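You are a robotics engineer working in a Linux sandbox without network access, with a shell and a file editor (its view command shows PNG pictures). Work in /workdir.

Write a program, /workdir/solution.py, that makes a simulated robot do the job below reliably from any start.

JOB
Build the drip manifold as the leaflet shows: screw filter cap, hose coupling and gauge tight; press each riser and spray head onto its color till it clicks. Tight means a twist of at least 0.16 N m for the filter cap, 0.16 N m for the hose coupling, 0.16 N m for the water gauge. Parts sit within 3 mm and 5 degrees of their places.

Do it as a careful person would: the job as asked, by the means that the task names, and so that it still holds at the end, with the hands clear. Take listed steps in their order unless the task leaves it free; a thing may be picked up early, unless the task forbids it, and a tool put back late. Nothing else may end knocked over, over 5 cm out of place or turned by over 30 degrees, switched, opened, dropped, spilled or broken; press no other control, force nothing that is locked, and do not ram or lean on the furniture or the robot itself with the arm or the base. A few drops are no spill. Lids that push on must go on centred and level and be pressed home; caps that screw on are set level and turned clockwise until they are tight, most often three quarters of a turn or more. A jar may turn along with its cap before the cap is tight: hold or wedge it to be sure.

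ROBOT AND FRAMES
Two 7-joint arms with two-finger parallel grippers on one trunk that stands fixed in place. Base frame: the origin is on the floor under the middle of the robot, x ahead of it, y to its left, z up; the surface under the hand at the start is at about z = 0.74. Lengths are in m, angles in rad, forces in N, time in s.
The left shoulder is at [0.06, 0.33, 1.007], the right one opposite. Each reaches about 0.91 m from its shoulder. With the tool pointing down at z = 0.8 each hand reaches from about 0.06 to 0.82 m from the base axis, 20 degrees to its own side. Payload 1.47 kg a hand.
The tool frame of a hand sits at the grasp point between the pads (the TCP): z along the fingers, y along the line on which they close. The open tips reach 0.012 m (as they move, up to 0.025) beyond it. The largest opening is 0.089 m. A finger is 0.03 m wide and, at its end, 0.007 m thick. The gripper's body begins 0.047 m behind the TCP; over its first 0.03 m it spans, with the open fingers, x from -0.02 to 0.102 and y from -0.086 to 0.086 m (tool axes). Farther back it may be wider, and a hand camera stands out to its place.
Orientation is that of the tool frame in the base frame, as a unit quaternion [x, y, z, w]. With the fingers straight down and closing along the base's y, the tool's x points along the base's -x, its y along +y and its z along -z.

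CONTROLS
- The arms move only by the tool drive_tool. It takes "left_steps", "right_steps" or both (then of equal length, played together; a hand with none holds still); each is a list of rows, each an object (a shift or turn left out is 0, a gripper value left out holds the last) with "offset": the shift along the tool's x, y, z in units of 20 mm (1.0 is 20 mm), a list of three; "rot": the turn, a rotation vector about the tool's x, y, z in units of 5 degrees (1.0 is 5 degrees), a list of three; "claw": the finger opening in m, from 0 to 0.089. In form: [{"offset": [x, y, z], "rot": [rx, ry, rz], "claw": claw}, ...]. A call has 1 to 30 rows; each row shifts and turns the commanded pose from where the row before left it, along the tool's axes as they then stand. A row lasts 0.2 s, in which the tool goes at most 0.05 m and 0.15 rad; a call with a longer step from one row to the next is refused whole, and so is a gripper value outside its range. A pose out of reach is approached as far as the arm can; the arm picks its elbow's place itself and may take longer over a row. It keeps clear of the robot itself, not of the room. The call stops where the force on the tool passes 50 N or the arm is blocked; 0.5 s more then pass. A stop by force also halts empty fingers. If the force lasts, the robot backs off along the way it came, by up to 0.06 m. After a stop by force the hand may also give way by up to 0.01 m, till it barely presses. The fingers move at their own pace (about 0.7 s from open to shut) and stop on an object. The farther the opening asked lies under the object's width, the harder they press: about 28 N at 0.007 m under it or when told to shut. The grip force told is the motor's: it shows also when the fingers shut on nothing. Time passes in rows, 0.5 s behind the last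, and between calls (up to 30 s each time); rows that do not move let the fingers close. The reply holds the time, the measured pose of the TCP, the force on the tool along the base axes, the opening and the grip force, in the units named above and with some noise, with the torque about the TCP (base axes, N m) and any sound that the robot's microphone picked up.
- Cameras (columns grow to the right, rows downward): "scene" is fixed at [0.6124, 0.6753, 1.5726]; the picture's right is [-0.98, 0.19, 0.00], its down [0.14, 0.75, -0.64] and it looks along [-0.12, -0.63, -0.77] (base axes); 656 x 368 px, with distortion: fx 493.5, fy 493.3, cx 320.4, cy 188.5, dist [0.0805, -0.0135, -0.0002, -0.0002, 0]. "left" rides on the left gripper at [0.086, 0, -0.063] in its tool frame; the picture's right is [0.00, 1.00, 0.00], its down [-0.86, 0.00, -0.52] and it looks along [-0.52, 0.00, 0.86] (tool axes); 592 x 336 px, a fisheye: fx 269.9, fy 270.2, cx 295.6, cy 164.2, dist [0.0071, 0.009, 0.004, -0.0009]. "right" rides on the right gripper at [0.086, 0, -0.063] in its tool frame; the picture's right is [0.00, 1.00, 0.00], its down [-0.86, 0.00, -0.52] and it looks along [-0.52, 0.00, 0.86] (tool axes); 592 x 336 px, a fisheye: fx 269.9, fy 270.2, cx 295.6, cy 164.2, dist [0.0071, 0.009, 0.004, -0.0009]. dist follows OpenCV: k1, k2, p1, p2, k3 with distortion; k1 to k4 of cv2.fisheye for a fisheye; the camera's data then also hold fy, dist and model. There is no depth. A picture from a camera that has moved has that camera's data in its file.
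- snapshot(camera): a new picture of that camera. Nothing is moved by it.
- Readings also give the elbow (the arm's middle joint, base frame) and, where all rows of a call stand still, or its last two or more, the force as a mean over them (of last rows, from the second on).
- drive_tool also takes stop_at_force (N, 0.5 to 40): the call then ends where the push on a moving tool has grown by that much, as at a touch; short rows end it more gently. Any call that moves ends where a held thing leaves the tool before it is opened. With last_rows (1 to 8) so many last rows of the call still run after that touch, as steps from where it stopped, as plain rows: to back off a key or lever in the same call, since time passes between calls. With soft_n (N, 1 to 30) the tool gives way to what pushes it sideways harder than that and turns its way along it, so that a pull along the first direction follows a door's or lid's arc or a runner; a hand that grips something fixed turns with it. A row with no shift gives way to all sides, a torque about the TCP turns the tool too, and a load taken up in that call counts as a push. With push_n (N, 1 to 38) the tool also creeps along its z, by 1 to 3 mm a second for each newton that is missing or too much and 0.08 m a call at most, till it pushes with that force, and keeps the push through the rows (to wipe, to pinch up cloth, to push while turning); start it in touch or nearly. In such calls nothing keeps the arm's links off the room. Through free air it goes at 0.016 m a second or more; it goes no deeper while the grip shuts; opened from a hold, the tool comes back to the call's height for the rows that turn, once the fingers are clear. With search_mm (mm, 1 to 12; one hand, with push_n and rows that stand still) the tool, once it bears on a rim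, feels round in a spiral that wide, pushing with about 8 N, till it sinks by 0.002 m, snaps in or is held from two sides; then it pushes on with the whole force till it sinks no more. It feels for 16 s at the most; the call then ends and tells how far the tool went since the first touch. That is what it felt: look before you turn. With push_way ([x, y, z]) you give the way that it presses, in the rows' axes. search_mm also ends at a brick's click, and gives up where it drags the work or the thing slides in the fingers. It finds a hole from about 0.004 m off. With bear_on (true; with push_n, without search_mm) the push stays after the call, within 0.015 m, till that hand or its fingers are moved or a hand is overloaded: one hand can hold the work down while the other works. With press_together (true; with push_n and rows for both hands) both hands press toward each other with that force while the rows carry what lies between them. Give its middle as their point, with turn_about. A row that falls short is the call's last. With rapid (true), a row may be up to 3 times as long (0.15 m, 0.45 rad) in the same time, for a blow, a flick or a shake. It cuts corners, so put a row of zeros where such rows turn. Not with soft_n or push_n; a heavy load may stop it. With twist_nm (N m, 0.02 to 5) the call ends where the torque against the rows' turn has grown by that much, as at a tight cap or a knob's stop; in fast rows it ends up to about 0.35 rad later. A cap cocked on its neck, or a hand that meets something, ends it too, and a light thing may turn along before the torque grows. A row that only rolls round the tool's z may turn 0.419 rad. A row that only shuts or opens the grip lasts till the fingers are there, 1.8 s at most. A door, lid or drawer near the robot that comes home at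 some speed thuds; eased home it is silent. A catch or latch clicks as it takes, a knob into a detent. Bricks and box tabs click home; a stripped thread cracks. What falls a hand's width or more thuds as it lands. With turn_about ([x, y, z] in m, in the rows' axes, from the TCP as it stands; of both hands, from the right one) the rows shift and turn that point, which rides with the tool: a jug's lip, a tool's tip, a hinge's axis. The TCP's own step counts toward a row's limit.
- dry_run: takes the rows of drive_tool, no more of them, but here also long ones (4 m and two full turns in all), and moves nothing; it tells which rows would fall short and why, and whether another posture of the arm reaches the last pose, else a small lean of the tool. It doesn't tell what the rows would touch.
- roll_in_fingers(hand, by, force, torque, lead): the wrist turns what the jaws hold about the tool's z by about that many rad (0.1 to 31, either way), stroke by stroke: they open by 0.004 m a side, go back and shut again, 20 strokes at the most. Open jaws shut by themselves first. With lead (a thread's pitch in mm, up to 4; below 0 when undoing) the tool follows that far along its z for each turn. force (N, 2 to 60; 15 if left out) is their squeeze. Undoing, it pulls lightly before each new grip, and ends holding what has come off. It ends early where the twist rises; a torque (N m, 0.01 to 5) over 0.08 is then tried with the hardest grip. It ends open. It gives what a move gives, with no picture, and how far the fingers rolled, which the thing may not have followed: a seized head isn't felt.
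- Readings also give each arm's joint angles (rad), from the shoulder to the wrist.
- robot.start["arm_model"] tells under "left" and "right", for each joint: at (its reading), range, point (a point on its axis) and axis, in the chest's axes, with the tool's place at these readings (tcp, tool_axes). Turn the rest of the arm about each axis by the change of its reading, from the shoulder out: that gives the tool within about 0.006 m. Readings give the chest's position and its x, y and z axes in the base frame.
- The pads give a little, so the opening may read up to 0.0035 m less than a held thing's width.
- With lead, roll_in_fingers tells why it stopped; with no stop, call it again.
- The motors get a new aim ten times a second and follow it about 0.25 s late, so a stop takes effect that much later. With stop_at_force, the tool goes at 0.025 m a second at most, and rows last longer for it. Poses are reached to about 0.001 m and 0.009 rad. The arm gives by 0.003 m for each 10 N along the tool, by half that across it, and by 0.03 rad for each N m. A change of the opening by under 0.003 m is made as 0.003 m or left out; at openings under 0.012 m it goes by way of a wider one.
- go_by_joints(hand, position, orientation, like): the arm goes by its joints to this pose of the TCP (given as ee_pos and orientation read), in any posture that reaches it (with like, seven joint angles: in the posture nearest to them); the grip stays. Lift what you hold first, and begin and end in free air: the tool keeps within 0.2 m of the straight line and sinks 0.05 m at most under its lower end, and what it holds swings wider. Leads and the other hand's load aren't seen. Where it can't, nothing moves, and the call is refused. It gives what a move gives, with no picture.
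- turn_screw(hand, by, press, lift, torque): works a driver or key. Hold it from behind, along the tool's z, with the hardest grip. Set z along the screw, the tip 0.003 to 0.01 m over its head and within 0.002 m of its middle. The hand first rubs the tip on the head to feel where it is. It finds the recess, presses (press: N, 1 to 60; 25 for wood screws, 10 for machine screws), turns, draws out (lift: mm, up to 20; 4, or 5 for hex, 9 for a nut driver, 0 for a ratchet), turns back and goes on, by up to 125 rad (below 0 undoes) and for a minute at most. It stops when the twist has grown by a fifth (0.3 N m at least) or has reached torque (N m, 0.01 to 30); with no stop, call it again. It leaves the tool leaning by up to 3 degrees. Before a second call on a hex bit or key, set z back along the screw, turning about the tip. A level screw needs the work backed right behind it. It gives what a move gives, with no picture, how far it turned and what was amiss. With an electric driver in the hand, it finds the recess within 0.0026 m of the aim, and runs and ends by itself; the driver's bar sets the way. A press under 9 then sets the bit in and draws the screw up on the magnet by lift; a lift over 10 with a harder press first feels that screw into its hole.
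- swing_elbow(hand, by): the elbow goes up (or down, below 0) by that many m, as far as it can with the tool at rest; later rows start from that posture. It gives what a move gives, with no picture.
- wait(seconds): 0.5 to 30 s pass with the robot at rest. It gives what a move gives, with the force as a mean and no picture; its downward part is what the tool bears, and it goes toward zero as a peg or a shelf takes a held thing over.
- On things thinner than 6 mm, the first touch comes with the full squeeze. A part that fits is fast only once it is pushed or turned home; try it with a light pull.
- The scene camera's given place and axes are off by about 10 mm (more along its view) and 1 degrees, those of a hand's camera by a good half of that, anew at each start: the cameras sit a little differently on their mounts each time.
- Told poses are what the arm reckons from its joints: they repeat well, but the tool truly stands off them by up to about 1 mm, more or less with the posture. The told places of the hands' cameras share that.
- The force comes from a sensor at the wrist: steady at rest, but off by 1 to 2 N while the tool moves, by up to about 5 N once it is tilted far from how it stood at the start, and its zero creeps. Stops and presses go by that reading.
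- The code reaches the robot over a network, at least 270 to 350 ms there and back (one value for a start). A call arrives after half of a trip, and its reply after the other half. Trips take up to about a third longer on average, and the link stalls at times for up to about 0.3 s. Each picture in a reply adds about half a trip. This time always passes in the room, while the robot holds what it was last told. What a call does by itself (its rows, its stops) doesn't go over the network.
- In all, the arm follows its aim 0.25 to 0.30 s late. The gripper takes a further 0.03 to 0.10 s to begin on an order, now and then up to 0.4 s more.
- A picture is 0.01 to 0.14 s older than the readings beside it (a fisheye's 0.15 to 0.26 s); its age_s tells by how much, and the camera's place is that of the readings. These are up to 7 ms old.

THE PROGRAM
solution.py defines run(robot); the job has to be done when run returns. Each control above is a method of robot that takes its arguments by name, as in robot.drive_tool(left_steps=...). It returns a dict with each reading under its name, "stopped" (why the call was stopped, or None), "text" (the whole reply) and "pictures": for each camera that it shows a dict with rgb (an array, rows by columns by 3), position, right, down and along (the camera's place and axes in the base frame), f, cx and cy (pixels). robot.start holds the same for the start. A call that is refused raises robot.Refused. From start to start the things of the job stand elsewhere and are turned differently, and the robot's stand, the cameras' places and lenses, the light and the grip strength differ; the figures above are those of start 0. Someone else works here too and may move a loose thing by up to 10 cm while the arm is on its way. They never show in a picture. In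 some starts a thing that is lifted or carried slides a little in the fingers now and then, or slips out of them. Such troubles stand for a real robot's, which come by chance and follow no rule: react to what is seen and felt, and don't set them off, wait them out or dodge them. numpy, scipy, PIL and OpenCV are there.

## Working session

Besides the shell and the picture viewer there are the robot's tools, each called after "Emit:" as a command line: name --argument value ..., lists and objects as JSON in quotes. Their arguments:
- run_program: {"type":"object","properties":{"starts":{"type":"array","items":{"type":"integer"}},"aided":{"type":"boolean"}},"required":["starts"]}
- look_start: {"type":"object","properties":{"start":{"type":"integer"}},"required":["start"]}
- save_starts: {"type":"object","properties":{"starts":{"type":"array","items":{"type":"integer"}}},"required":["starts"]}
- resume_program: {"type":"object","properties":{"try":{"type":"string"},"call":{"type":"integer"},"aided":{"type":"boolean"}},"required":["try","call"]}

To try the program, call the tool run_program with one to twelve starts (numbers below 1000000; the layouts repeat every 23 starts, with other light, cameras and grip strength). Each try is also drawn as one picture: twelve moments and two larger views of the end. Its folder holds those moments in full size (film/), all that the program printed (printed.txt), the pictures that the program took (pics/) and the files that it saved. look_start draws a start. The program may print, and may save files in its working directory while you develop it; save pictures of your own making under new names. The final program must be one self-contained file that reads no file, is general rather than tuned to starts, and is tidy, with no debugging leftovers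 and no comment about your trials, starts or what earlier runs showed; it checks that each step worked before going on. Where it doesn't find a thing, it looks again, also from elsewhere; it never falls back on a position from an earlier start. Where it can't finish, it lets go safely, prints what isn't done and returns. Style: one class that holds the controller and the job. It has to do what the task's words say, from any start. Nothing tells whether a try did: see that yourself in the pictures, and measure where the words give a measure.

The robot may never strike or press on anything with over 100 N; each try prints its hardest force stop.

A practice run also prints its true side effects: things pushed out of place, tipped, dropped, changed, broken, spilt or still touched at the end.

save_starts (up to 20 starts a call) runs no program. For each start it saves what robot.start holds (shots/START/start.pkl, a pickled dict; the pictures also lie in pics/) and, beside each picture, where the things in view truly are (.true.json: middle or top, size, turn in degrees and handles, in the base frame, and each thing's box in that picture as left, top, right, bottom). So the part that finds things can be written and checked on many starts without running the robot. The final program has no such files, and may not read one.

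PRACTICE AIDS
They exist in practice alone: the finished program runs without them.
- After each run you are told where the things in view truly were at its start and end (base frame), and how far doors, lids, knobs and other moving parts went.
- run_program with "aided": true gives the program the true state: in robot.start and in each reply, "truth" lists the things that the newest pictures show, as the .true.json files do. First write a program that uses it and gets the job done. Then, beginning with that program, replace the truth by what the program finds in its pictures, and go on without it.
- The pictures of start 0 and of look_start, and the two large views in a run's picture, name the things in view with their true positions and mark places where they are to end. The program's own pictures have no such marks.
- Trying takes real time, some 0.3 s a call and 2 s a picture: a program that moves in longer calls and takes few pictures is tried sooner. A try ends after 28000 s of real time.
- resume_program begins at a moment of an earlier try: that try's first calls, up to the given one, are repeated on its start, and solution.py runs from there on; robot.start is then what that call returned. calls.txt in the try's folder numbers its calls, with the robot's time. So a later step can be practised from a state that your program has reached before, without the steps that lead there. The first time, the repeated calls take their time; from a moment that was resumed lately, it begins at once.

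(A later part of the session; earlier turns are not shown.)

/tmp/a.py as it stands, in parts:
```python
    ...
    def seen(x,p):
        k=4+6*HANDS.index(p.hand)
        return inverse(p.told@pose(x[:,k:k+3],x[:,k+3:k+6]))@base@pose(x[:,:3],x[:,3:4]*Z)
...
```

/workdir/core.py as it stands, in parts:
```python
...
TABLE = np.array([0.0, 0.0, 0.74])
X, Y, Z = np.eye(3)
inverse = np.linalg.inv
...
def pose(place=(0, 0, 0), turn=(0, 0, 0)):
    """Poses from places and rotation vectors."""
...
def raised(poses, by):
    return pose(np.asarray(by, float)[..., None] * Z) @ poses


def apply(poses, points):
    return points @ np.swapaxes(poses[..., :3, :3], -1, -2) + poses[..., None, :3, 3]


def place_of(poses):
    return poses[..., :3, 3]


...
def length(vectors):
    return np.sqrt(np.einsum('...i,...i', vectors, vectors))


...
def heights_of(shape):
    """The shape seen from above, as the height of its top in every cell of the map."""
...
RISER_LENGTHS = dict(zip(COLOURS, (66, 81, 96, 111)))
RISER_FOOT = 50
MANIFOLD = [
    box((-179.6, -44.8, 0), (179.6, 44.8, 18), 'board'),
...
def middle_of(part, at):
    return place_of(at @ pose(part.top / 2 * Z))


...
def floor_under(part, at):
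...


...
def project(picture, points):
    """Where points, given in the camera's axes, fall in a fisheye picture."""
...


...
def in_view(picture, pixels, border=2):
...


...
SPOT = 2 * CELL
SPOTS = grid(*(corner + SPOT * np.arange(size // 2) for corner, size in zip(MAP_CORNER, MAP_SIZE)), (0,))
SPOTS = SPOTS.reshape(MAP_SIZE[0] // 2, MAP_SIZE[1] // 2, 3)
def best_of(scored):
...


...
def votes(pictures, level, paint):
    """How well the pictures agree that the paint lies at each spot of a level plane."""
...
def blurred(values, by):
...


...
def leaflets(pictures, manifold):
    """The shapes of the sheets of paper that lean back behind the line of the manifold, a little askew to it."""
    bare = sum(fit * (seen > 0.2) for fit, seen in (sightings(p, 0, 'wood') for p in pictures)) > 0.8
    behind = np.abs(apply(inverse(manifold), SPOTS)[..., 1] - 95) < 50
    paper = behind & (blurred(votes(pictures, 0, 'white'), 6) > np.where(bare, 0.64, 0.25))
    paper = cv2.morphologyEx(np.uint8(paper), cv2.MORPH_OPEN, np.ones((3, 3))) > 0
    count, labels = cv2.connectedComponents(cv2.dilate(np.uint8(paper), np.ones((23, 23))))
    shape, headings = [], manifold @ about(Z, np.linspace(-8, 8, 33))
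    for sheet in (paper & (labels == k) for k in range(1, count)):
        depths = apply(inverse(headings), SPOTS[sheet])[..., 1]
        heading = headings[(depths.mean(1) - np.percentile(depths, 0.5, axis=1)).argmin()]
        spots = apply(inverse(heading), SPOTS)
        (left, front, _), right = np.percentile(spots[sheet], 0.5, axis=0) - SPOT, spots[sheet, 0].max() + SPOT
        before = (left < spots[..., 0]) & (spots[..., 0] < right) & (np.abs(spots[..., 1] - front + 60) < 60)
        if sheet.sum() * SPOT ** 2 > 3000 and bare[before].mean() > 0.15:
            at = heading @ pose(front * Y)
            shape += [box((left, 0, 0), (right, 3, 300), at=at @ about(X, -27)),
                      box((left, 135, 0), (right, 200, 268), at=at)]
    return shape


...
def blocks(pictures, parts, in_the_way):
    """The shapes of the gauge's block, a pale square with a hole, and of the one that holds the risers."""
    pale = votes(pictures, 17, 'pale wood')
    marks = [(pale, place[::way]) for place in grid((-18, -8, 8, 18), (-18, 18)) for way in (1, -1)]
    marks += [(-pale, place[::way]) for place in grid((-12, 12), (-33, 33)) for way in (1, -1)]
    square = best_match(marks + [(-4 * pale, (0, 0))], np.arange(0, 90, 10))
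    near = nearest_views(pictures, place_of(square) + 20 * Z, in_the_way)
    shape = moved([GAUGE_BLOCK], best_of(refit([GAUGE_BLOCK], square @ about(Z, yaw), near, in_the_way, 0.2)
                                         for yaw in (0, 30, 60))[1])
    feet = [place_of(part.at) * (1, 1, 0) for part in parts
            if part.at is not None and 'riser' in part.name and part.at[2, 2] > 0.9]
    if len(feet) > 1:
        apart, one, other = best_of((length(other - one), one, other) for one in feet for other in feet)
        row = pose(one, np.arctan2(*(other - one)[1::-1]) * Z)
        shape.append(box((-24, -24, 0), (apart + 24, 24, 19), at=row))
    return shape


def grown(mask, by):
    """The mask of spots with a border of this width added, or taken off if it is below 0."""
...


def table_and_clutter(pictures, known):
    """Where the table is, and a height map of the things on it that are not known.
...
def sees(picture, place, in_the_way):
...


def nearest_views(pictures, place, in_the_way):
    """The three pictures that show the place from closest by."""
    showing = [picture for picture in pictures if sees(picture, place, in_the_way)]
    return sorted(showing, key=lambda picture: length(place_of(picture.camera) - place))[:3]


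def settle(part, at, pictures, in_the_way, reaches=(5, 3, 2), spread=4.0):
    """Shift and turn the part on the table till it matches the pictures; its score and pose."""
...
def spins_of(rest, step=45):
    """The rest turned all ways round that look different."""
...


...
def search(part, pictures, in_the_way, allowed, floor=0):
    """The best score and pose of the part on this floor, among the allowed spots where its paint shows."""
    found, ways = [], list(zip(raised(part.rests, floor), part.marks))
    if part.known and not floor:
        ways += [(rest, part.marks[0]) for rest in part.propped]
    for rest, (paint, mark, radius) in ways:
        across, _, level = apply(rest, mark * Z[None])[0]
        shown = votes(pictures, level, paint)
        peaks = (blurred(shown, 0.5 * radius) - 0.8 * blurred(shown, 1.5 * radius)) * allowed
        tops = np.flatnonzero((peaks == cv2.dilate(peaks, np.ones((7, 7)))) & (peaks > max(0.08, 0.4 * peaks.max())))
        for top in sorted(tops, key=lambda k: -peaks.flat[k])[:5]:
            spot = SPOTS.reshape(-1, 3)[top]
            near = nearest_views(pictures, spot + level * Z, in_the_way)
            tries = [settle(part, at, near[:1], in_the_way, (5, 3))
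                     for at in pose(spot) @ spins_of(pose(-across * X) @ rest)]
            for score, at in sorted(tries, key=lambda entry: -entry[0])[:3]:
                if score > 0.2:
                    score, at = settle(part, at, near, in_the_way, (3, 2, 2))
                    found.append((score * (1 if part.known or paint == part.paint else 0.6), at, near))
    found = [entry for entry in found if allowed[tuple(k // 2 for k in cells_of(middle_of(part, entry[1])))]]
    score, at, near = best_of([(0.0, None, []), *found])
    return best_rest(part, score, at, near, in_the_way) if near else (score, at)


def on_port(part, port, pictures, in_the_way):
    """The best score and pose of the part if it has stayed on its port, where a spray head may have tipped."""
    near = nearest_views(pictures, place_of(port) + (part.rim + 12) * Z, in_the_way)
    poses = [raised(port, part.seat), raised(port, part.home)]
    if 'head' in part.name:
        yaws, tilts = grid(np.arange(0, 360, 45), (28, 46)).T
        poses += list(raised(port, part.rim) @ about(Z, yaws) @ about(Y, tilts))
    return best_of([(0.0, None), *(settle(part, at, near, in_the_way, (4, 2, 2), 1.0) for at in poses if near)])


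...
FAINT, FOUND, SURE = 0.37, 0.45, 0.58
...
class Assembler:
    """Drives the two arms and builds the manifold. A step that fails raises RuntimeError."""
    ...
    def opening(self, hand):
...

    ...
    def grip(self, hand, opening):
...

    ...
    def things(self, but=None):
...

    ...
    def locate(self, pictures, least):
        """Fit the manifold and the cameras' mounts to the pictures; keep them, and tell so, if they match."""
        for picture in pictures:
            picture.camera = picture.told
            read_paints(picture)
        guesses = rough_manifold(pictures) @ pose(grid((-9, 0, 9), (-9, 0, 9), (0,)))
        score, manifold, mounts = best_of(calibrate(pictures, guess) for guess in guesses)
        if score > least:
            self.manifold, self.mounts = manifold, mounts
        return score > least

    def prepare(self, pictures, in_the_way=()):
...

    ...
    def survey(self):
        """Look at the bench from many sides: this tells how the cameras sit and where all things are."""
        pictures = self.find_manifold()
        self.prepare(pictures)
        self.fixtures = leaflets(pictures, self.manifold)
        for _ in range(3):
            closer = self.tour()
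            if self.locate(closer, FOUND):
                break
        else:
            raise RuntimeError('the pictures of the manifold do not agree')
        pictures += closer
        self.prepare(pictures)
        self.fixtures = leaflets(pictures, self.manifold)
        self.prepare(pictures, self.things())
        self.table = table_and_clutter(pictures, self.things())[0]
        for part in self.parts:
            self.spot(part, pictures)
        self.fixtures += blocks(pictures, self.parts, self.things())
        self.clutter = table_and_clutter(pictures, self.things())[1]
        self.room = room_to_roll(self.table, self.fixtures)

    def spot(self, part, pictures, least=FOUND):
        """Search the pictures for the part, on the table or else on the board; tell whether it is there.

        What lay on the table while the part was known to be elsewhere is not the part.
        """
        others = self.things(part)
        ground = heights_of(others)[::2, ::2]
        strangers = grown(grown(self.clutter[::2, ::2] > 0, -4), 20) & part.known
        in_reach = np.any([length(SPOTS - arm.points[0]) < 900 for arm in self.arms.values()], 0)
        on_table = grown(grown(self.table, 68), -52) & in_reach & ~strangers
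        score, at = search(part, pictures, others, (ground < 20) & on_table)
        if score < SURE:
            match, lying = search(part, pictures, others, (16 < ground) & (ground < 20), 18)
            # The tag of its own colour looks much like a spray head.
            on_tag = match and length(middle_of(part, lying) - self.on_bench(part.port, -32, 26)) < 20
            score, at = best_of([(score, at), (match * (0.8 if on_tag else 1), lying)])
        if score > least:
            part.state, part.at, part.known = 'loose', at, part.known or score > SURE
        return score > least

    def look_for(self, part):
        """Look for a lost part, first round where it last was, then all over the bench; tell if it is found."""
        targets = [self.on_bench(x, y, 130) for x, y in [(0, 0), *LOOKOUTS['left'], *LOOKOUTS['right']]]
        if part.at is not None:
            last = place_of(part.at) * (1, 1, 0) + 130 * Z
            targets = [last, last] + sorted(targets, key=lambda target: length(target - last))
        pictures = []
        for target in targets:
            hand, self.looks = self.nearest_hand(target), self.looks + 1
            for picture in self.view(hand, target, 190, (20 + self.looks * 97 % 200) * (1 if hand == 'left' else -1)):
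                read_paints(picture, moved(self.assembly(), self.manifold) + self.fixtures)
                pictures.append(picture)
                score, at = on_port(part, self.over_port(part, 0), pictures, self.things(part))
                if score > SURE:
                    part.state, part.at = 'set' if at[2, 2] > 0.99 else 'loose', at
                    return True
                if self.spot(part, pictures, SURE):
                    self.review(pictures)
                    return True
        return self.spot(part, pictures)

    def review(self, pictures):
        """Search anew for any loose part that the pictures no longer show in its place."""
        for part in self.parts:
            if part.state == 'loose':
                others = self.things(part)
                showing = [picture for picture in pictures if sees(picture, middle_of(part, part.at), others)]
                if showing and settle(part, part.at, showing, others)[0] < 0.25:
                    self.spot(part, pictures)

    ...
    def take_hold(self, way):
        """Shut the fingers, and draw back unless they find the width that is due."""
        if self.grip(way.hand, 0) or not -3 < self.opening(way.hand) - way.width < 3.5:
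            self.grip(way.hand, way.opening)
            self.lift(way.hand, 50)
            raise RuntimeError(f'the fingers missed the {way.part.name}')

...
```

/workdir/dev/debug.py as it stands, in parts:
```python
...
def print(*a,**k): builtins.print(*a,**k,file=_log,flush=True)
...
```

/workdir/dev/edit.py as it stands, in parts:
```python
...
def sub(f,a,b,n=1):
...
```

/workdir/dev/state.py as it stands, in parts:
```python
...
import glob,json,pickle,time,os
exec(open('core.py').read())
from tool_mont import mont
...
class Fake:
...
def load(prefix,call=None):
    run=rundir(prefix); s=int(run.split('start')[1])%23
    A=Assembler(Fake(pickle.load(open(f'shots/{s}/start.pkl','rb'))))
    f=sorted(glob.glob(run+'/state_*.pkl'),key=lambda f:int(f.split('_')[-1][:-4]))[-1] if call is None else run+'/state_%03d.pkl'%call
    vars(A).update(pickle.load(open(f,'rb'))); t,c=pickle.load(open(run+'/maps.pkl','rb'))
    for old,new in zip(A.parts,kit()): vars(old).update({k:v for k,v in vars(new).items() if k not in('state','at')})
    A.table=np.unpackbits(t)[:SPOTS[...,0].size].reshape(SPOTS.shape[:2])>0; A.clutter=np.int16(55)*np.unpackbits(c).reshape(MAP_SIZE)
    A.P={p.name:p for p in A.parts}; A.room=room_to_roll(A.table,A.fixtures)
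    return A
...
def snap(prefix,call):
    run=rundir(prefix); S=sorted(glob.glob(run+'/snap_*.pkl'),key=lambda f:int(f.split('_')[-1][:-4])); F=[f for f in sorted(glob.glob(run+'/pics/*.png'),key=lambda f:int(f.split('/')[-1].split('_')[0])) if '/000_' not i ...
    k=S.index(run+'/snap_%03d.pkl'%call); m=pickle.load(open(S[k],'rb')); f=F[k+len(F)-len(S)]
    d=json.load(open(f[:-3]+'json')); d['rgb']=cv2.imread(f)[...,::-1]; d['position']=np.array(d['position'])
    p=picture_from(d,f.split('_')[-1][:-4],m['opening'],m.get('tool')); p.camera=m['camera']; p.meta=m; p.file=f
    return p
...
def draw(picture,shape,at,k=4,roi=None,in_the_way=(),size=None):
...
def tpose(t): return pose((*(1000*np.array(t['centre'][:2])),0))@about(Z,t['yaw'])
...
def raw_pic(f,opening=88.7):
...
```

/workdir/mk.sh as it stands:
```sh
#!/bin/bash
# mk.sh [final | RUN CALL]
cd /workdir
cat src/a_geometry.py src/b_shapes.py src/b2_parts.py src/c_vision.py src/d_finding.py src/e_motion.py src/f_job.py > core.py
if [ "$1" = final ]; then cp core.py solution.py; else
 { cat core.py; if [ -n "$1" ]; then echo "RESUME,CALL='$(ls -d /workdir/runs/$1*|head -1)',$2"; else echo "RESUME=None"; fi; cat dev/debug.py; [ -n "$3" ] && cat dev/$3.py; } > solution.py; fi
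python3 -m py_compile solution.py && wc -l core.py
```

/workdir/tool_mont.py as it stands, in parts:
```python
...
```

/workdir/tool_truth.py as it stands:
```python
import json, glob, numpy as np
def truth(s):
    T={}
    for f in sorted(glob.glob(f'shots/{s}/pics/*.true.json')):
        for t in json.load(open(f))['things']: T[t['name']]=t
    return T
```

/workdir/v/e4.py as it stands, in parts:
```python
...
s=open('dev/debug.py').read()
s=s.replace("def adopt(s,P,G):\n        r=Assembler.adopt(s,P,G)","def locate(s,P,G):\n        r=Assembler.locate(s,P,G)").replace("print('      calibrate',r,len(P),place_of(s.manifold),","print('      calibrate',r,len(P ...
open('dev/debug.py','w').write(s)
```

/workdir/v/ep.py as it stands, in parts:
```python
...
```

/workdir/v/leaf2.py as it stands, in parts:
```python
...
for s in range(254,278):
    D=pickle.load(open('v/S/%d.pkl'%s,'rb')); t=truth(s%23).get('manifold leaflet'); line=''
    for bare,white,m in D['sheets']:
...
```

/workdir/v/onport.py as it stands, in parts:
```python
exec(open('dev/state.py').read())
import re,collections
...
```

```bash
cd /workdir; python3 v/ep.py 066_start2 "green spray head" 40 | cut -c1-130 | tail -n +4; sed -n '/== blue spray head loose call 805/,/== blue spray head loose call 846/p' runs/066_start1/log.txt | grep -vE "refit" | sed -E 's/ +/ /g; s/T \[[^]]*\]//; s/TRUE man \[[^]]*\] [-0-9.]+//' | cut -c1-150 | head -44
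```

```text
   search green spray head 0.64 ( ([515.32, 116.87, 8.3 ]),  ([-0.59, 0.81, 0. ]))
== green spray head loose call 1239 t 2549.9 cpu 402
1247 r 9 {'stop_at_force': 3} t 2576.7 [508.1 119.2 39.9] F [1.3 0.4 0.6] T [-0.11 0.17 -0.02] w 0.0 q [ 0.34 0.76 0.63 1.75 -1.27
== green spray head lost call 1249 t 2582.2 cpu 409
1255 TRUE [515. 113.   8.] 34.0 90
   search green spray head 0.69 ( ([515.47, 112.5 , 8.3 ]),  ([-0.55, 0.84, 0. ]))
== green spray head loose call 1255 t 2595.7 cpu 411
1262 r 9 {'stop_at_force': 3} t 2621.0 [509.4 115.1 39.7] F [1.3 0.8 0.7] T [-0.11 0.22 -0.03] w 0.0 q [ 0.41 0.72 0.52 1.76 -1.21
== green spray head lost call 1264 t 2626.7 cpu 418
1270 TRUE [512. 108.   8.] -153.0 90
   search green spray head 0.69 ( ([513.02, 108.09, 8.3 ]),  ([-0.46, 0.89, 0. ]))
== green spray head loose call 1270 t 2639.4 cpu 419
1276 r 10 {'stop_at_force': 3} t 2664.4 [504.7 113.7 39.9] F [1.1 0.6 0.9] T [-0.07 0.23 -0.01] w 0.0 q [ 0.49 0.69 0.43 1.79 -1.1
== green spray head lost call 1278 t 2669.9 cpu 427
1284 TRUE [508. 106.   8.] -165.0 94
   search green spray head 0.71 ( ([509.52, 105.21, 8.3 ]),  ([-0.35, 0.94, 0. ]))
== green spray head loose call 1284 t 2683.2 cpu 428
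 pick left width 20.8 7 slant 180 direct False clutter True z [ 0.16 0.06 -0.98] [ 0.27 0.21 0.26 2.24 -0.33 0.61 -2. ]
 confirm 0.69 [509.49 106.29 8.3 ] moved [-0.03 1.08 0. ] axis [-0.35 0.94 0. ] 1.0
 confirm 0.73 [509.71 106.23 8.3 ] moved [ 0.22 -0.06 0. ] axis [-0.35 0.94 0. ] 1.0
1293 TRUE [508. 106.   9.] -164.0 92
== green spray head held call 1294 t 2698.5 cpu 429
 place [468. 56. 8.3] [0. 1. 0.] z [ 0.17 -0. -0.98]
1298 l 4 t 2706.1 [451.3 56.1 89.9] F [-0.6 0.3 -0.5] T [-0.03 -0.07 0.01] w 0.0 q -2.313 ['stopped in row 4 (left hand): the held
Setback: the green spray head slipped from the fingers.
== green spray head lost call 1298 t 2706.1 cpu 432
1302 TRUE [ 262.   95. -729.] -10.0 0
   search green spray head 0.54 ( ([531.05, -8.15, 28.4 ]),  ([0., 0., 1.]))
Setback: the green spray head is nowhere to be seen.
== green spray head lost call 1366 t 2841.3 cpu 463
   search green spray head 0.53 ( ([529.24, -5.81, 28.4 ]),  ([0., 0., 1.]))
Setback: the green spray head is nowhere to be seen.
== green spray head lost call 1397 t 2910.2 cpu 482
   search green spray head 0.58 ( ([531.48, -7.79, 28.4 ]),  ([0., 0., 1.]))
== green spray head loose call 1428 t 2975.6 cpu 499
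 pick left width 16.6 7 slant 15 direct False clutter True z [ 0.26 0.04 -0.97] [ 1.19 0.41 -0.54 1.98 0.01 0.63 0.87]
 confirm 0.00 [531.38 -7.38 28.4 ] moved [0. 0. 0.] axis [0. 0. 1.] 1.0
== blue spray head loose call 805 t 1532.4 cpu 112
 pick left width 20.8 7 slant 180 direct False clutter True z [ 0.94 -0.04 -0.34] [ 0.82 1.07 0.22 1.14 -1.81 0.93 2.08]
807 r 17 t 1545.1 [ 291.6 -479.9 329.7] F [0.9 1.5 0.1]  w 0.0 q [ 0.03 -0.78 -0.39 2.33 -0.27 1.55 -1.83] 
809 l 30 t 1552.5 [ 652.5 -203.7 196.5] F [1.3 0.3 0.6]  w 0.0 q [ 0.75 0.91 0.28 1.2 -1.74 0.98 1.86] 
810 l 5 t 1554.6 [ 633.9 -229.9 105.9] F [ 1. -0.1 0.7]  w 0.0 q 2.079 
811 l 1 t 1555.9 [ 634. -229.9 106.2] F [ 0.9 -0.1 0.6]  w 28.0 q 2.077 
812 snapshot left  TRUE part [557. 170. 8.] -91.0 94
 confirm 0.52 [ 648.65 -227.82 28.4 ] moved [0.84 3.41 2.1 ] axis [0. 0. 1.] 0.0
813 l 2 t 1558.0 [ 634. -229.9 106.2] F [ 0.9 -0.3 0.7]  w 28.0 q 2.077 
== blue spray head loose call 813 t 1558.0 cpu 120
 pick left width 16.6 7 slant 75 direct False clutter True z [ 0.95 -0.16 -0.26] [ 0.8 1. 0.17 1.28 -2.04 0.85 2.27]
814 l 1 t 1567.8 [ 634. -229.9 106.2] F [ 0.9 -0.1 0.7]  w 24.0 q 2.077 
815 l 3 t 1569.3 [ 634.6 -225.3 109.2] F [1.3 0. 0.8]  w 24.0 q 2.253 
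816 snapshot left  TRUE part [557. 170. 8.] -91.0 94
 confirm 0.51 [ 647.79 -228.36 28.4 ] moved [-0.86 -0.53 -0. ] axis [0. 0. 1.] 1.0
817 l 5 {'stop_at_force': 5} t 1572.8 [ 634.6 -226.7 70.7] F [1. 0. 0.8]  w 24.0 q 2.311 
818 snapshot left  TRUE part [557. 170. 8.] -91.0 94
 confirm 0.51 [ 647.18 -225.75 26.3 ] moved [-0.61 2.61 -2.1 ] axis [-0.43 0.9 0. ] 0.0
819 l 4 t 1575.3 [ 634.3 -226.5 110.7] F [1. 0. 0.7]  w 24.0 q 2.262 
== blue spray head loose call 819 t 1575.3 cpu 129
 pick right width 20.8 7 slant 180 direct False clutter True z [ 0.83 0.24 -0.5 ] [ 0.95 0.43 -0.79 2.22 2.72 0.51 -2.53]
821 l 30 t 1591.1 [415.6 514.8 336.9] F [ 0.9 -0.4 0.3]  w 24.0 q [ 0.03 -0.33 -0.21 2.11 -0.53 1.39 -1.1 ] 
822 l 9 t 1593.8 [290.7 480. 326.5] F [ 0.9 -0.1 0.4]  w 24.0 q [ 0.06 -0.79 -0.42 2.34 -0.29 1.55 -1.81] 
824 r 27 t 1600.7 [ 635. -228.5 114.6] F [ 0.6 -0.3 -0.2]  w 0.0 q [ 0.83 0.39 -0.67 2.22 2.73 0.49 -2.61] 
825 r 1 t 1602.0 [ 635. -228.2 114.8] F [ 0.7 -0.5 -0.3]  w 28.0 q -2.609 
826 snapshot right  TRUE part [557. 170. 8.] -91.0 94
 confirm 0.54 [ 650.75 -228.77 28.4 ] moved [ 2.5 -3.5 2.1] axis [0. 0. 1.] 0.0
827 r 6 {'stop_at_force': 5} t 1605.7 [ 637.3 -226.4 73.5] F [ 0.6 -0.2 -0.6]  w 28.0 q -2.478 
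828 snapshot right  TRUE part [557. 170. 8.] -91.0 94
 confirm 0.48 [ 650.49 -228.24 28.4 ] moved [ 1.61 -2.99 2.1 ] axis [0. 0. 1.] 0.0
829 r 4 {'stop_at_force': 5} t 1608.7 [ 637. -226.6 49.7] F [ 0.6 0. -0.2]  w 28.0 q -2.244 
830 r 1 t 1610.0 [ 636.9 -226.8 49.5] F [ 0.5 -0.2 -0.6]  w 0.0 q -2.244 
831 r 1 t 1611.6 [ 636.8 -226.8 49.5] F [ 0.8 0. -0.4]  w 28.0 q -2.244 
832 r 4 t 1613.3 [ 636.8 -226.8 98.8] F [ 0.4 0.3 -0.6]  w 28.0 q -2.175 
Setback: the fingers missed the blue spray head.
== blue spray head loose call 832 t 1613.3 cpu 139
 pick left width 20.8 7 slant 180 direct False clutter True z [ 0.94 0.03 -0.34] [ 0.84 1.1 0.22 1.08 -1.75 1. 2.06]
834 r 30 t 1628.5 [ 373. -411.9 313.1] F [ 1.1 1.4 -0.2]  w 28.0 q [ 0.3 -0.71 -0.61 2.35 -0.02 1.32 -1.81] 
835 r 4 t 1630.2 [ 289.1 -477.9 329.6] F [1.6 1.6 0.3]  w 28.0 q -1.758 
837 l 30 t 1637.8 [ 653.8 -198. 234.9] F [ 0.8 -0.3 0.6]  w 24.0 q [ 0.73 0.9 0.35 1.14 -1.68 1.09 1.77] 
838 l 5 t 1639.7 [ 637. -225.6 108.5] F [1. 0. 0.5]  w 24.0 q 2.046 
839 l 1 t 1641.4 [ 637.2 -225.5 109.4] F [ 0.8 -0.1 0.7]  w 28.0 q 2.046 
840 snapshot left  TRUE part [557. 170. 8.] -91.0 94
 confirm 0.55 [ 649.42 -224.25 26.3 ] moved [0.15 1. 0. ] axis [-0.04 1. 0. ] 1.0
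```

```bash
cd /workdir; ls v/L | wc -l; cat v/lc0.txt v/lc1.txt | grep -c ERR; cat src/b_shapes.py | sed -n 1,82p; cat dev/edit.py
```

```text
30
0

# ---------------------------------------------------------------- the things of the job

def lathe(*corners, at=np.eye(4)):
    """A turned piece: corners (height, radius, paint of the face that follows) about its z."""
    profile = np.array([corner[:2] for corner in corners], float)
    middle = (profile[:, 0].min() + profile[:, 0].max()) / 2
    return Record(pose=at, profile=profile, paints=[corner[2] for corner in corners[:-1]],
                  middle=np.array([0, 0, middle, 1]), size=length(profile - (middle, 0)).max())


def box(low, high, paint='unknown', at=np.eye(4)):
    bounds = np.array([low, high], float)
    return Record(pose=at, profile=None, bounds=bounds, paints=[paint],
                  middle=np.append(bounds.mean(0), 1), size=length(bounds[1] - bounds[0]) / 2)


def moved(shape, by):
    return [Record(**{**vars(piece), 'pose': by @ piece.pose}) for piece in shape]


def convex_bits(piece):
    """The corners of convex bodies that make up the piece."""
    if piece.profile is None:
        across, along, up = piece.bounds.T
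        levels = np.linspace(*up, int((up[1] - up[0]) / 8) + 2)
        rings = np.array([grid(across, along, (level,)) for level in levels])
    else:
        circle = about(Z, np.arange(0, 360, 22.5))[:, :3, 0]
        rings = piece.profile[:, None, 1:] * circle + piece.profile[:, None, :1] * Z
    return apply(piece.pose, np.concatenate([rings[:-1], rings[1:]], 1))


# ---------------------------------------------------------------- the height map

CELL = 2.0
MAP_CORNER = np.array([100.0, -700.0])
MAP_SIZE = (500, 700)


def cells_of(points):
    cells = np.rint((points[..., :2] - MAP_CORNER) / CELL).astype(int)
    return np.clip(cells[..., 0], 0, MAP_SIZE[0] - 1), np.clip(cells[..., 1], 0, MAP_SIZE[1] - 1)


def heights_of(shape):
    """The shape seen from above, as the height of its top in every cell of the map."""
    heights = np.zeros(MAP_SIZE, np.int16)
    bits = [bit for piece in shape for bit in convex_bits(piece)]
    for bit in sorted(bits, key=lambda bit: bit[:, 2].max()):
        hull = cv2.convexHull(np.stack(cells_of(bit)[::-1], 1).astype(np.int32))
        cv2.fillConvexPoly(heights, hull, int(round(bit[:, 2].max())))
    return heights


def widened(heights):
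    """Copies of the map with everything on it grown by some margins."""
    maps = {0: heights}
    for k in range(1, 41):
        heights = cv2.dilate(heights, cv2.getStructuringElement(
            cv2.MORPH_CROSS if k % 2 else cv2.MORPH_RECT, (3, 3)))
        if k * CELL in (2, 6, 16, 56, 80):
            maps[k * CELL] = heights
    return maps


def tightened(maps):
    """The maps with less room to spare."""
    return {**maps, 2: maps[0], 6: maps[2]}


def intrusion(maps, points, margin, on_table=False):
    """How deep the deepest of each set of points lies within the margin round things."""
    heights = maps[margin][cells_of(points)]
    floor = heights + (margin * (heights > 0) if on_table else margin)
    return np.maximum(floor - points[..., 2], 0).max(-1)


def nearness(maps, points, least, liked, on_table=False):
    """A cost that grows as points come nearer to things than is liked, and is inf within the least margin."""
    cost = np.minimum(intrusion(maps, points, liked, on_table) / (liked - least), 1.5)
    return np.where(intrusion(maps, points, least, on_table) > 0, np.inf, cost)
import re
def sub(f,a,b,n=1):
    s=open('/workdir/src/'+f+'.py').read(); assert s.count(a)>=1,(f,a); assert n!=1 or s.count(a)==1,(f,a,s.count(a)); open('/workdir/src/'+f+'.py','w').write(s.replace(a,b))
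def between(f,a,b,new):
    s=open('/workdir/src/'+f+'.py').read(); i=s.index(a); j=s.index(b,i+1) if b else len(s); open('/workdir/src/'+f+'.py','w').write(s[:i]+new+s[j:])
```

```bash
cd /workdir; cp core.py v/core_5a.py; rm -rf src_ctx15; cp -r src src_ctx15; cat > v/leafb.py <<'E'
import sys
exec(open('dev/state.py').read().replace("'core.py'",repr(sys.argv[1])))
rows=[]
for f in sorted(glob.glob('v/L/*.pkl')):
    R=pickle.load(open(f,'rb')); s=int(f.split('start')[1][:-4]); t=truth(s%23)['manifold leaflet']; T=tpose(t)
    for key in ('first','all'):
        if key not in R: continue
        man,b,w=R[key]
        sightings=lambda p,l,paint:(np.float32(b),np.ones(b.shape)); votes=lambda p,l,paint:np.float32(w)
        S=leaflets([0],man); best=None
        for sheet in S[::2]:
            c=apply(inverse(T)@sheet.pose,np.array([[sheet.bounds[0,0],0,0],[sheet.bounds[1,0],0,0]]))
            if best is None or abs(c[:,0].mean())<abs(best[:,0].mean()): best=c
        rows.append((f[4:-4],key,len(S)//2,*(best[:,0] if best is not None else (0,0)),*(best[:,1] if best is not None else (0,0))))
for key in ('first','all'):
    V=np.array([r[3:] for r in rows if r[1]==key]); med=np.median(V,0); print(key,len(V),'median',med,'p5',np.percentile(V,5,0),'p95',np.percentile(V,95,0))
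    for r in rows:
        if r[1]==key and np.abs(np.array(r[3:])-med).max()>(40 if key=='first' else 11): print('   ',r[0],r[2],np.round(r[3:]))
E
OMP_NUM_THREADS=1 ./py v/leafb.py v/core_5a.py
```

```text
Traceback (most recent call last):
  File "/workdir/v/leafb.py", line 5, in <module>
    R=pickle.load(open(f,'rb')); s=int(f.split('start')[1][:-4]); t=truth(s%23)['manifold leaflet']; T=tpose(t)
                                                                    ~~~~~~~~~~~^^^^^^^^^^^^^^^^^^^^
KeyError: 'manifold leaflet'
```

```bash
cd /workdir; sed -i "s/t=truth(s%23)\['manifold leaflet'\]; T=tpose(t)/t=truth(s%23).get('manifold leaflet')\n    if not t: continue\n    T=tpose(t)/" v/leafb.py; OMP_NUM_THREADS=1 ./py v/leafb.py v/core_5a.py
```

```text
first 11 median [-240.38  215.92 -101.45  -97.29] p5 [-313.22  208.54 -138.68 -106.92] p95 [-210.9   222.84  -89.38  -92.54]
    052_start212 1 [-332.  213. -108.  -91.]
    057_start235 2 [-284.  218. -124. -106.]
    057_start241 1 [-294.  209.  -88.  -97.]
all 11 median [-227.84  211.96  -95.15  -95.93] p5 [-243.31  208.99  -96.66  -97.83] p95 [-212.99  215.02  -93.88  -94.94]
    052_start217 1 [-213.  215.  -96.  -95.]
    057_start235 2 [-253.  207.  -95.  -95.]
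    057_start240 1 [-213.  215.  -95.  -95.]
```

```bash
cd /workdir; cat > v/leafb.py <<'E'
import sys
exec(open('dev/state.py').read().replace("'core.py'",repr(sys.argv[1])))
rows=[]; other=[]
for f in sorted(glob.glob('v/L/*.pkl')):
    R=pickle.load(open(f,'rb')); ref=None
    for key in ('all','first'):
        if key not in R: continue
        man,b,w=R[key]
        sightings=lambda p,l,paint:(np.float32(b),np.ones(b.shape)); votes=lambda p,l,paint:np.float32(w)
        S=leaflets([0],man); C=[apply(inverse(R['all'][0])@sheet.pose,np.array([[sheet.bounds[0,0],0,0],[sheet.bounds[1,0],0,0]]))[:,:2] for sheet in S[::2]]
        best=min(C,key=lambda c:abs(c[:,0].mean())) if C else np.zeros((2,2))
        if key=='all': ref=best; rows.append((f[4:-4],key,len(C),length(best[1]-best[0]))); other.append([c[:,0].round().tolist() for c in C if c is not best])
        else: rows.append((f[4:-4],key,len(C),*(best-ref).T.ravel()))
V=np.array([r[3] for r in rows if r[1]=='all']); print('widths',np.sort(V).round().astype(int).tolist())
print([r[0] for r in rows if r[1]=='all' and abs(r[3]-np.median(V))>14])
V=np.array([r[3:] for r in rows if r[1]=='first']); print('first - all: left,right,front l,front r'); print(np.percentile(V,(0,5,50,95,100),0).round())
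print('neighbours',sum(len(o) for o in other))
pickle.dump(other,open('v/other_%s.pkl'%os.path.basename(sys.argv[1])[:-3],'wb'))
E
OMP_NUM_THREADS=1 ./py v/leafb.py v/core_5a.py; OMP_NUM_THREADS=1 ./py v/leafb.py v/final_v4.py
cat > v/e30.py <<'E'
exec(open('dev/edit.py').read())
sub('d_finding','''        (left, front, _), right = np.percentile(spots[sheet], 0.5, axis=0) - SPOT, spots[sheet, 0].max() + SPOT
''','''        front = np.percentile(spots[sheet, 1], 0.5) - SPOT
        edge = spots[sheet & (spots[..., 1] < front + 24), 0]
        left, right = edge.min() - SPOT, edge.max() + SPOT
''')
E
python3 v/e30.py; ./mk.sh final >/dev/null; OMP_NUM_THREADS=1 ./py v/leafb.py core.py
```

```text
widths [424, 428, 428, 428, 428, 428, 428, 428, 428, 429, 431, 431, 432, 432, 432, 433, 435, 436, 436, 436, 436, 436, 436, 436, 436, 439, 440, 441, 442, 443, 444, 444, 446, 448, 460, 460]
['057_start234', '057_start235']
first - all: left,right,front l,front r
[[-107.  -52.  -44.  -59.]
 [ -39.   -8.  -42.  -32.]
 [  -2.    1.   -3.   -3.]
 [  23.   11.    7.    6.]
 [  66.   13.    9.   10.]]
neighbours 29
widths [184, 204, 229, 420, 420, 421, 421, 421, 423, 424, 424, 424, 424, 424, 424, 424, 424, 424, 424, 424, 424, 424, 424, 424, 424, 424, 425, 425, 425, 426, 426, 426, 427, 427, 427, 433]
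['052_start220', '057_start233', '057_start235']
first - all: left,right,front l,front r
[[-248.  -55.  -33.  -32.]
 [ -90.   -4.  -33.  -31.]
 [  -8.    4.   -3.   -3.]
 [  25.   62.    8.    4.]
 [ 228.  232.    9.    6.]]
neighbours 31
widths [424, 424, 424, 424, 424, 424, 424, 424, 424, 424, 424, 424, 424, 424, 427, 427, 428, 428, 428, 428, 428, 428, 428, 428, 428, 428, 428, 428, 428, 429, 429, 429, 429, 432, 432, 432, 432]
[]
first - all: left,right,front l,front r
[[-123. -205.  -44.  -39.]
 [ -35. -104.  -34.  -24.]
 [  -4.   -0.   -3.   -3.]
 [  21.    8.    6.    6.]
 [  89.   12.    9.   10.]]
neighbours 30
```

```bash
cd /workdir; cat > v/e31.py <<'E'
exec(open('dev/edit.py').read())
sub('d_finding','''        left, right = edge.min() - SPOT, edge.max() + SPOT
''','''        left, right = np.percentile(edge if np.ptp(edge) > 400 else spots[sheet, 0], (0, 100)) + (-SPOT, SPOT)
''')
sub('d_finding','''    """The shapes of the sheets of paper that lean back behind the line of the manifold, a little askew to it."""
''','''    """The shapes of the sheets of paper that lean back behind the line of the manifold, a little askew to it.

    A sheet's lower edge tells its width best, where all of it is seen.
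    """
''')
E
python3 v/e31.py; ./mk.sh final >/dev/null; OMP_NUM_THREADS=1 ./py v/leafb.py core.py; cp core.py v/core_5b.py
cat > v/findb.py <<'E'
import sys
exec(open('dev/state.py').read().replace("'core.py'",repr(sys.argv[1])))
tag=os.path.basename(sys.argv[1])[:-3]; k,n=int(sys.argv[2]),int(sys.argv[3]); os.makedirs('v/F',exist_ok=True)
for f in sorted(glob.glob('v/L/*.pkl'))[k::n]:
    name=f[4:-4]; out=f'v/F/{tag}_{name}.pkl'; R=pickle.load(open(f,'rb'))
    if os.path.exists(out) or 'all' not in R: continue
    s=int(name.split('start')[1])%23; T=truth(s)
    A=Assembler(Fake(pickle.load(open(f'shots/{s}/start.pkl','rb'))))
    F=[f for f in sorted(glob.glob('runs/'+name+'/pics/*.png'),key=lambda f:int(f.split('/')[-1].split('_')[0])) if 'scene' not in f]
    P=[raw_pic(f) for f in F[:16]]; A.manifold,A.mounts=R['all'][0],R['all_mounts']
    A.prepare(P); A.fixtures=leaflets(P,A.manifold); A.prepare(P,A.things()); A.table=table_and_clutter(P,A.things())[0]
    res={}; _s=search; t0=time.process_time()
    def search(*a,**kw):
        r=_s(*a,**kw); sc.append(r[0]); return r
    for part in A.parts:
        sc=[]; A.spot(part,P); t=T.get(part.name)
        res[part.name]=(max(sc),None if part.at is None else middle_of(part,part.at),None if part.at is None else part.at[:3,2],t and 1000*(np.array(t['centre'])-TABLE))
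    search=_s; pickle.dump((res,time.process_time()-t0),open(out,'wb'))
E
cat > v/findr.py <<'E'
import sys,glob,pickle,numpy as np,collections
for tag in sys.argv[1:]:
    S=collections.defaultdict(list); bad=[]; cpu=[]
    for f in sorted(glob.glob(f'v/F/{tag}_0*.pkl')):
        res,t=pickle.load(open(f,'rb')); cpu.append(t)
        for k,(s,m,z,true) in res.items():
            S[k.split()[-1]].append(s); err=None if m is None or true is None else np.linalg.norm(m-true)
            if m is None or (err or 0)>5 or s<0.56: bad.append(f'{f.split("/")[-1][len(tag)+1:-4]} {k} {s:.2f} err {err and round(err)}')
    print(tag,len(cpu),'surveys cpu %.1f'%np.mean(cpu),{k:np.percentile(v,(0,5,50)).round(2).tolist() for k,v in S.items()}); print('   '+'\n   '.join(bad))
E
ls v/L | wc -l
```

```text
widths [420, 420, 424, 424, 424, 424, 424, 424, 424, 424, 424, 424, 424, 424, 424, 424, 427, 427, 428, 428, 428, 428, 428, 428, 428, 428, 428, 428, 428, 428, 428, 428, 429, 429, 429, 429, 432, 432, 432, 432]
[]
first - all: left,right,front l,front r
[[-135.  -52.  -44.  -59.]
 [ -74.   -8.  -42.  -28.]
 [  -4.    0.   -3.   -3.]
 [   8.    9.    6.    6.]
 [  60.   12.    9.   10.]]
neighbours 33
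40
```

```bash
cd /workdir; cat > v/e32.py <<'E'
exec(open('dev/edit.py').read())
sub('d_finding','''    """The three pictures that show the place from closest by."""
    showing = [picture for picture in pictures if sees(picture, place, in_the_way)]
    return sorted(showing, key=lambda picture: length(place_of(picture.camera) - place))[:3]
''','''    """The three pictures that show the place from closest by, and if they can, well within their borders."""
    def remoteness(picture):
        point = apply(inverse(picture.camera), place[None])[0]
        return length(point) * (1 if in_view(picture, project(picture, point), 35) else 2)

    return sorted((picture for picture in pictures if sees(picture, place, in_the_way)), key=remoteness)[:3]
''')
sub('d_finding','''    """The best score and pose of the part on this floor, among the allowed spots where its paint shows."""
    found, ways = [], list(zip(raised(part.rests, floor), part.marks))
''','''    """The best score and pose of the part on this floor, among the allowed spots where its paint shows.

    A riser stands a little higher in a hole of its block than anywhere else.
    """
    found, ways = [], list(zip(raised(part.rests, floor), part.marks))
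    off_block = (heights_of(in_the_way)[::2, ::2] != RISER_BLOCK_TOP) & part.known
''')
sub('d_finding','''            tries = [settle(part, at, near[:1], in_the_way, (5, 3))
                     for at in pose(spot) @ spins_of(pose(-across * X) @ rest)]
''','''            sag = (floor_under(part, rest) - floor) * (rest[2, 2] > 0.99 and off_block.flat[top])
            tries = [settle(part, at, near[:1], in_the_way, (8, 5, 3))
                     for at in pose(spot - sag * Z) @ spins_of(pose(-across * X) @ rest)]
''')
sub('d_finding','(apart + 24, 24, 19)','(apart + 24, 24, RISER_BLOCK_TOP)')
sub('b2_parts','''RISER_FOOT = 50
''','''RISER_FOOT, RISER_BLOCK_TOP = 50, 19
''')
sub('d_finding','(part.rim + 12) * Z','(part.rim + 15) * Z')
sub('e_motion','''            self.spot(part, pictures)
        self.fixtures += blocks''','''            part.known = self.spot(part, pictures) > SURE
        self.fixtures += blocks''')
sub('e_motion','''on the table or else on the board; tell whether it is there.''','''on the table or else on the board; its score if it is there, else 0.''')
sub('e_motion','''        if score > least:
            part.state, part.at, part.known = 'loose', at, part.known or score > SURE
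        return score > least
''','''        if score <= least:
            return 0
        part.state, part.at = 'loose', at
        return score
''')
sub('e_motion','''        return self.spot(part, pictures)

    def review''','''        return self.spot(part, pictures) > 0

    def review''')
sub('e_motion','''[0] < 0.25:
                    self.spot(part, pictures)''','''[0] < 0.25:
                    self.spot(part, pictures, SURE)''')
sub('f_job','''        """Shut the fingers, and draw back unless they find the width that is due."""
        if self.grip(way.hand, 0) or not -3 < self.opening(way.hand) - way.width < 3.5:
''','''        """Shut the fingers, and draw back unless they find the width that is due."""
        if self.grip(way.hand, 0) or not -3 < self.opening(way.hand) - way.width < 3.5:
            if self.opening(way.hand) < 2:
                way.part.state = 'lost'
''')
E
python3 v/e32.py; ./mk.sh final; cp core.py v/core_5c.py; ls v/L | wc -l; sleep 500; ls v/L | wc -l
```

```text
1991 core.py
44
67
```

```bash
cd /workdir; (OMP_NUM_THREADS=1 nohup ./py v/findb.py v/core_5b.py 0 1 > v/fb0.txt 2>&1 &) ; (OMP_NUM_THREADS=1 nohup ./py v/findb.py v/core_5c.py 0 1 > v/fb1.txt 2>&1 &) ; OMP_NUM_THREADS=1 ./py v/leafb.py core.py; sleep 520; ls v/F | wc -l; cat v/fb0.txt v/fb1.txt
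```

```text
widths [408, 420, 420, 421, 421, 421, 424, 424, 424, 424, 424, 424, 424, 424, 424, 424, 424, 424, 424, 424, 424, 424, 424, 424, 424, 424, 424, 424, 424, 424, 424, 424, 427, 427, 428, 428, 428, 428, 428, 428, 428, 428, 428, 428, 428, 428, 428, 428, 428, 428, 428, 428, 428, 428, 428, 428, 429, 429, 429, 429, 429, 432, 432, 432, 432, 432, 432]
['063_start274']
first - all: left,right,front l,front r
[[-135. -176.  -53.  -59.]
 [ -61.  -10.  -41.  -49.]
 [  -4.    0.   -4.   -4.]
 [   8.   11.    5.    5.]
 [  60.   36.    9.   10.]]
neighbours 56
67
```

```bash
cd /workdir; sleep 480; ls v/F | wc -l; python3 v/findr.py core_5b core_5c
```

```text
128
core_5b 67 surveys cpu 13.1 {'screen': [0.4, 0.51, 0.67], 'cap': [0.55, 0.75, 0.86], 'coupling': [0.47, 0.65, 0.74], 'gauge': [0.63, 0.81, 0.87], 'riser': [0.29, 0.56, 0.73], 'head': [0.42, 0.6, 0.72]}
   052_start214 filter cap 0.55 err 2
   052_start220 filter screen 0.40 err None
   052_start221 yellow riser 0.56 err 1
   052_start222 filter screen 0.56 err 1
   052_start230 filter screen 0.44 err None
   052_start230 yellow riser 0.54 err 1
   052_start230 yellow spray head 0.54 err 1
   057_start234 filter screen 0.55 err 2
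   057_start235 yellow riser 0.51 err 1
   057_start237 filter cap 0.55 err 1
   057_start253 filter screen 0.46 err 1
   058_start243 yellow riser 0.55 err 1
   058_start244 blue riser 0.46 err 467
   058_start244 blue spray head 0.42 err None
   058_start248 yellow riser 0.55 err 2
   062_start260 filter cap 0.55 err 2
   062_start260 yellow riser 0.52 err 1
   063_start266 yellow riser 0.29 err None
   063_start268 hose coupling 0.53 err 203
   063_start271 yellow riser 0.54 err 2
   063_start274 yellow riser 0.33 err None
   063_start276 filter screen 0.50 err 1
   063_start276 yellow spray head 0.52 err 2
   063_start277 filter screen 0.63 err 8
   063_start277 green riser 0.53 err 5
   063_start277 yellow spray head 0.45 err None
   063_start277 blue spray head 0.55 err 3
   066_start13 filter screen 0.55 err 2
   066_start15 hose coupling 0.47 err 250
   066_start15 yellow riser 0.30 err None
   066_start5 filter screen 0.55 err 1
core_5c 61 surveys cpu 14.9 {'screen': [0.4, 0.56, 0.68], 'cap': [0.54, 0.75, 0.85], 'coupling': [0.64, 0.67, 0.74], 'gauge': [0.63, 0.8, 0.87], 'riser': [0.28, 0.57, 0.72], 'head': [0.41, 0.58, 0.71]}
   052_start214 filter cap 0.54 err 2
   052_start220 filter screen 0.40 err None
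   052_start221 yellow riser 0.56 err 1
   052_start222 filter screen 0.46 err 1
   052_start230 yellow riser 0.54 err 1
   052_start230 yellow spray head 0.53 err 1
   057_start234 filter screen 0.56 err 2
   057_start234 yellow spray head 0.56 err 2
   057_start235 yellow riser 0.30 err None
   057_start237 filter cap 0.55 err 1
   057_start253 yellow spray head 0.55 err 1
   058_start243 yellow riser 0.30 err None
   058_start244 blue riser 0.44 err None
   058_start249 yellow spray head 0.52 err 1
   062_start257 yellow spray head 0.53 err 0
   062_start260 filter cap 0.55 err 2
   062_start260 yellow riser 0.52 err 1
   063_start266 yellow riser 0.28 err None
   063_start274 yellow riser 0.31 err None
   063_start276 yellow spray head 0.54 err 2
   063_start277 filter screen 0.52 err 6
   063_start277 yellow riser 0.56 err 4
   063_start277 green riser 0.41 err None
   063_start277 yellow spray head 0.41 err None
   063_start277 blue spray head 0.54 err 7
   066_start0 yellow spray head 0.56 err 1
```

```bash
cd /workdir; cat > v/miss.py <<'E'
import sys
exec(open('dev/state.py').read())
ims=[]
for arg in sys.argv[1:]:
    name,pn=arg.split(':'); R=pickle.load(open(f'v/L/{name}.pkl','rb')); s=int(name.split('start')[1])%23; T=truth(s)
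    A=Assembler(Fake(pickle.load(open(f'shots/{s}/start.pkl','rb'))))
    F=[f for f in sorted(glob.glob('runs/'+name+'/pics/*.png'),key=lambda f:int(f.split('/')[-1].split('_')[0])) if 'scene' not in f]
    P=[raw_pic(f) for f in F[:16]]; A.manifold,A.mounts=R['all'][0],R['all_mounts']
    A.prepare(P); A.fixtures=leaflets(P,A.manifold); A.prepare(P,A.things()); A.table=table_and_clutter(P,A.things())[0]
    part=[p for p in A.parts if p.name==pn][0]; t=T[pn]; c=1000*(np.array(t['centre'])-TABLE); base=A.things()
    print('##',arg,c,'tilt',t['tilt'],'mounts',[place_of(m).round() for m in A.mounts.values()])
    k=int(np.argmin([abs(np.degrees(np.arccos(r[2,2]))-t['tilt']) for r in part.rests])); rest,(paint,mark,radius)=part.rests[k],part.marks[k]
    across,_,level=apply(rest,mark*Z[None])[0]; shown=votes(P,level,paint); peaks=(blurred(shown,0.5*radius)-0.8*blurred(shown,1.5*radius))*grown(A.table,16)
    tops = np.flatnonzero((peaks == cv2.dilate(peaks, np.ones((7, 7)))) & (peaks > 0.08))
    print('  peaks',[((SPOTS.reshape(-1,3)[k]-c)[:2].astype(int).tolist(),round(float(peaks.flat[k]),2)) for k in sorted(tops,key=lambda k:-peaks.flat[k])[:7]])
    near=nearest_views(P,c*(1,1,0)+level*Z,base); row=[]
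    for p in near:
        r=best_of(settle(part,at,[p],base,(5,3)) for at in pose(c*(1,1,0))@spins_of(rest))
        print('  ',p.file[-13:],length(place_of(p.camera)-c).round(),'%.2f'%r[0],(middle_of(part,r[1])-c).round(1)); row.append(draw(p,[part.from_afar],r[1],size=150,in_the_way=base))
    print('   joint %.2f'%best_of(settle(part,at,near,base,(3,2,2)) for at in pose(c*(1,1,0))@spins_of(rest))[0])
    ims.append(np.vstack([cv2.resize(r,(150,150)) for r in row]+[np.zeros((150,150,3),np.uint8)]*(3-len(row))))
cv2.imwrite('v/a.png',np.hstack(ims))
E
OMP_NUM_THREADS=1 ./py v/miss.py "057_start235:yellow riser" "058_start243:yellow riser" "063_start266:yellow riser" "063_start274:yellow riser" "058_start244:blue riser" "052_start220:filter screen" "063_start277:green riser"
```

```text
## 057_start235:yellow riser [ 651. -147.   47.] tilt 0 mounts [array([5., 7., 9.]), array([ 4.,  1., -4.])]
  peaks [([-47, 207], 0.59), ([1, 3], 0.52), ([-175, 439], 0.5), ([-95, 723], 0.42), ([-159, 699], 0.37), ([-123, 83], 0.37), ([313, 507], 0.15)]
   038_right.png 274.0 0.30 [-0.1  0.6  0.5]
   049_right.png 286.0 0.28 [0.7 1.  0.5]
   052_right.png 296.0 0.71 [-0.1  0.8  0.5]
   joint 0.51
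## 058_start243:yellow riser [ 623. -260.   47.] tilt 0 mounts [array([-2., -2., -7.]), array([-1., -2., -6.])]
  peaks [([-51, 188], 0.58), ([1, 4], 0.54), ([-15, 548], 0.4), ([-139, 716], 0.39), ([-151, 72], 0.37), ([-67, 728], 0.37), ([41, -84], 0.12)]
   038_right.png 275.0 0.39 [-0.2 -0.9  0.5]
   049_right.png 288.0 0.45 [-0.5 -0.4  0.5]
   052_right.png 293.0 0.75 [ 1.  -0.9  0.5]
   joint 0.56
## 063_start266:yellow riser [ 623. -260.   47.] tilt 0 mounts [array([-1.,  4., -2.]), array([ 1., -0., 12.])]
  peaks [([-51, 192], 0.59), ([1, 4], 0.52), ([-131, 708], 0.42), ([-63, 728], 0.4), ([-15, 548], 0.38), ([-155, 76], 0.35), ([-163, -8], 0.12)]
   038_right.png 258.0 0.36 [-0.4  0.8  0.5]
   049_right.png 272.0 0.45 [0.  1.7 0.5]
   052_right.png 281.0 0.75 [-0.   0.9  0.5]
   joint 0.59
## 063_start274:yellow riser [ 595. -150.   47.] tilt 0 mounts [array([10., -1., -3.]), array([ 6.,  4., -3.])]
  peaks [([-43, 194], 0.59), ([1, 2], 0.47), ([-211, 406], 0.45), ([-87, 722], 0.41), ([-203, 330], 0.39), ([-151, 698], 0.38), ([-163, 14], 0.15)]
   038_right.png 274.0 0.14 [-0.4  4.5  0.5]
   052_right.png 286.0 0.72 [ 0.5 -0.1  0.5]
   049_right.png 288.0 0.22 [0.2 1.4 0.5]
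   joint 0.47
## 058_start244:blue riser [ 603. -327.   62.] tilt 0 mounts [array([  9.,  -2., -10.]), array([ 1.,  0., 12.])]
  peaks [([-3, 139], 0.55), ([1, 7], 0.51), ([29, 807], 0.37), ([-7, 495], 0.36), ([-219, 559], 0.12), ([21, 779], 0.1), ([-215, 527], 0.09)]
   038_right.png 247.0 0.77 [ 0.6 -0.3  0.5]
   049_right.png 255.0 0.77 [ 0.1 -0.   0.5]
   052_right.png 288.0 0.75 [ 1.1 -0.2  0.5]
   joint 0.75
## 052_start220:filter screen [764. 319.  23.] tilt 0 mounts [array([ -3., -10.,  -4.]), array([3., 2., 2.])]
  peaks [([-4, -7], 0.45), ([-276, 197], 0.36), ([-304, 309], 0.18), ([-192, -351], 0.15), ([-124, -219], 0.14), ([-268, 361], 0.14), ([-52, -311], 0.13)]
   /010_left.png 337.0 0.33 [ 2.3 -0.5  0. ]
   /020_left.png 343.0 0.46 [ 0.6 -0.8 -0. ]
   /017_left.png 508.0 0.37 [ 2.2 -0.2  0. ]
   joint 0.40
## 063_start277:green riser [ 491. -324.   55.] tilt 0 mounts [array([-2., -2., 10.]), array([3., 3., 6.])]
  peaks [([157, 128], 0.56), ([-3, 4], 0.48), ([113, 124], 0.37), ([-19, -40], 0.21), ([-51, 24], 0.12), ([505, 532], 0.11), ([605, 500], 0.1)]
   050_right.png 322.0 0.60 [1.5 3.9 0. ]
   046_right.png 327.0 0.71 [-3.3  2.6 -0. ]
   000_right.png 382.0 0.43 [-4.1  0.3 -0. ]
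   joint 0.46
```

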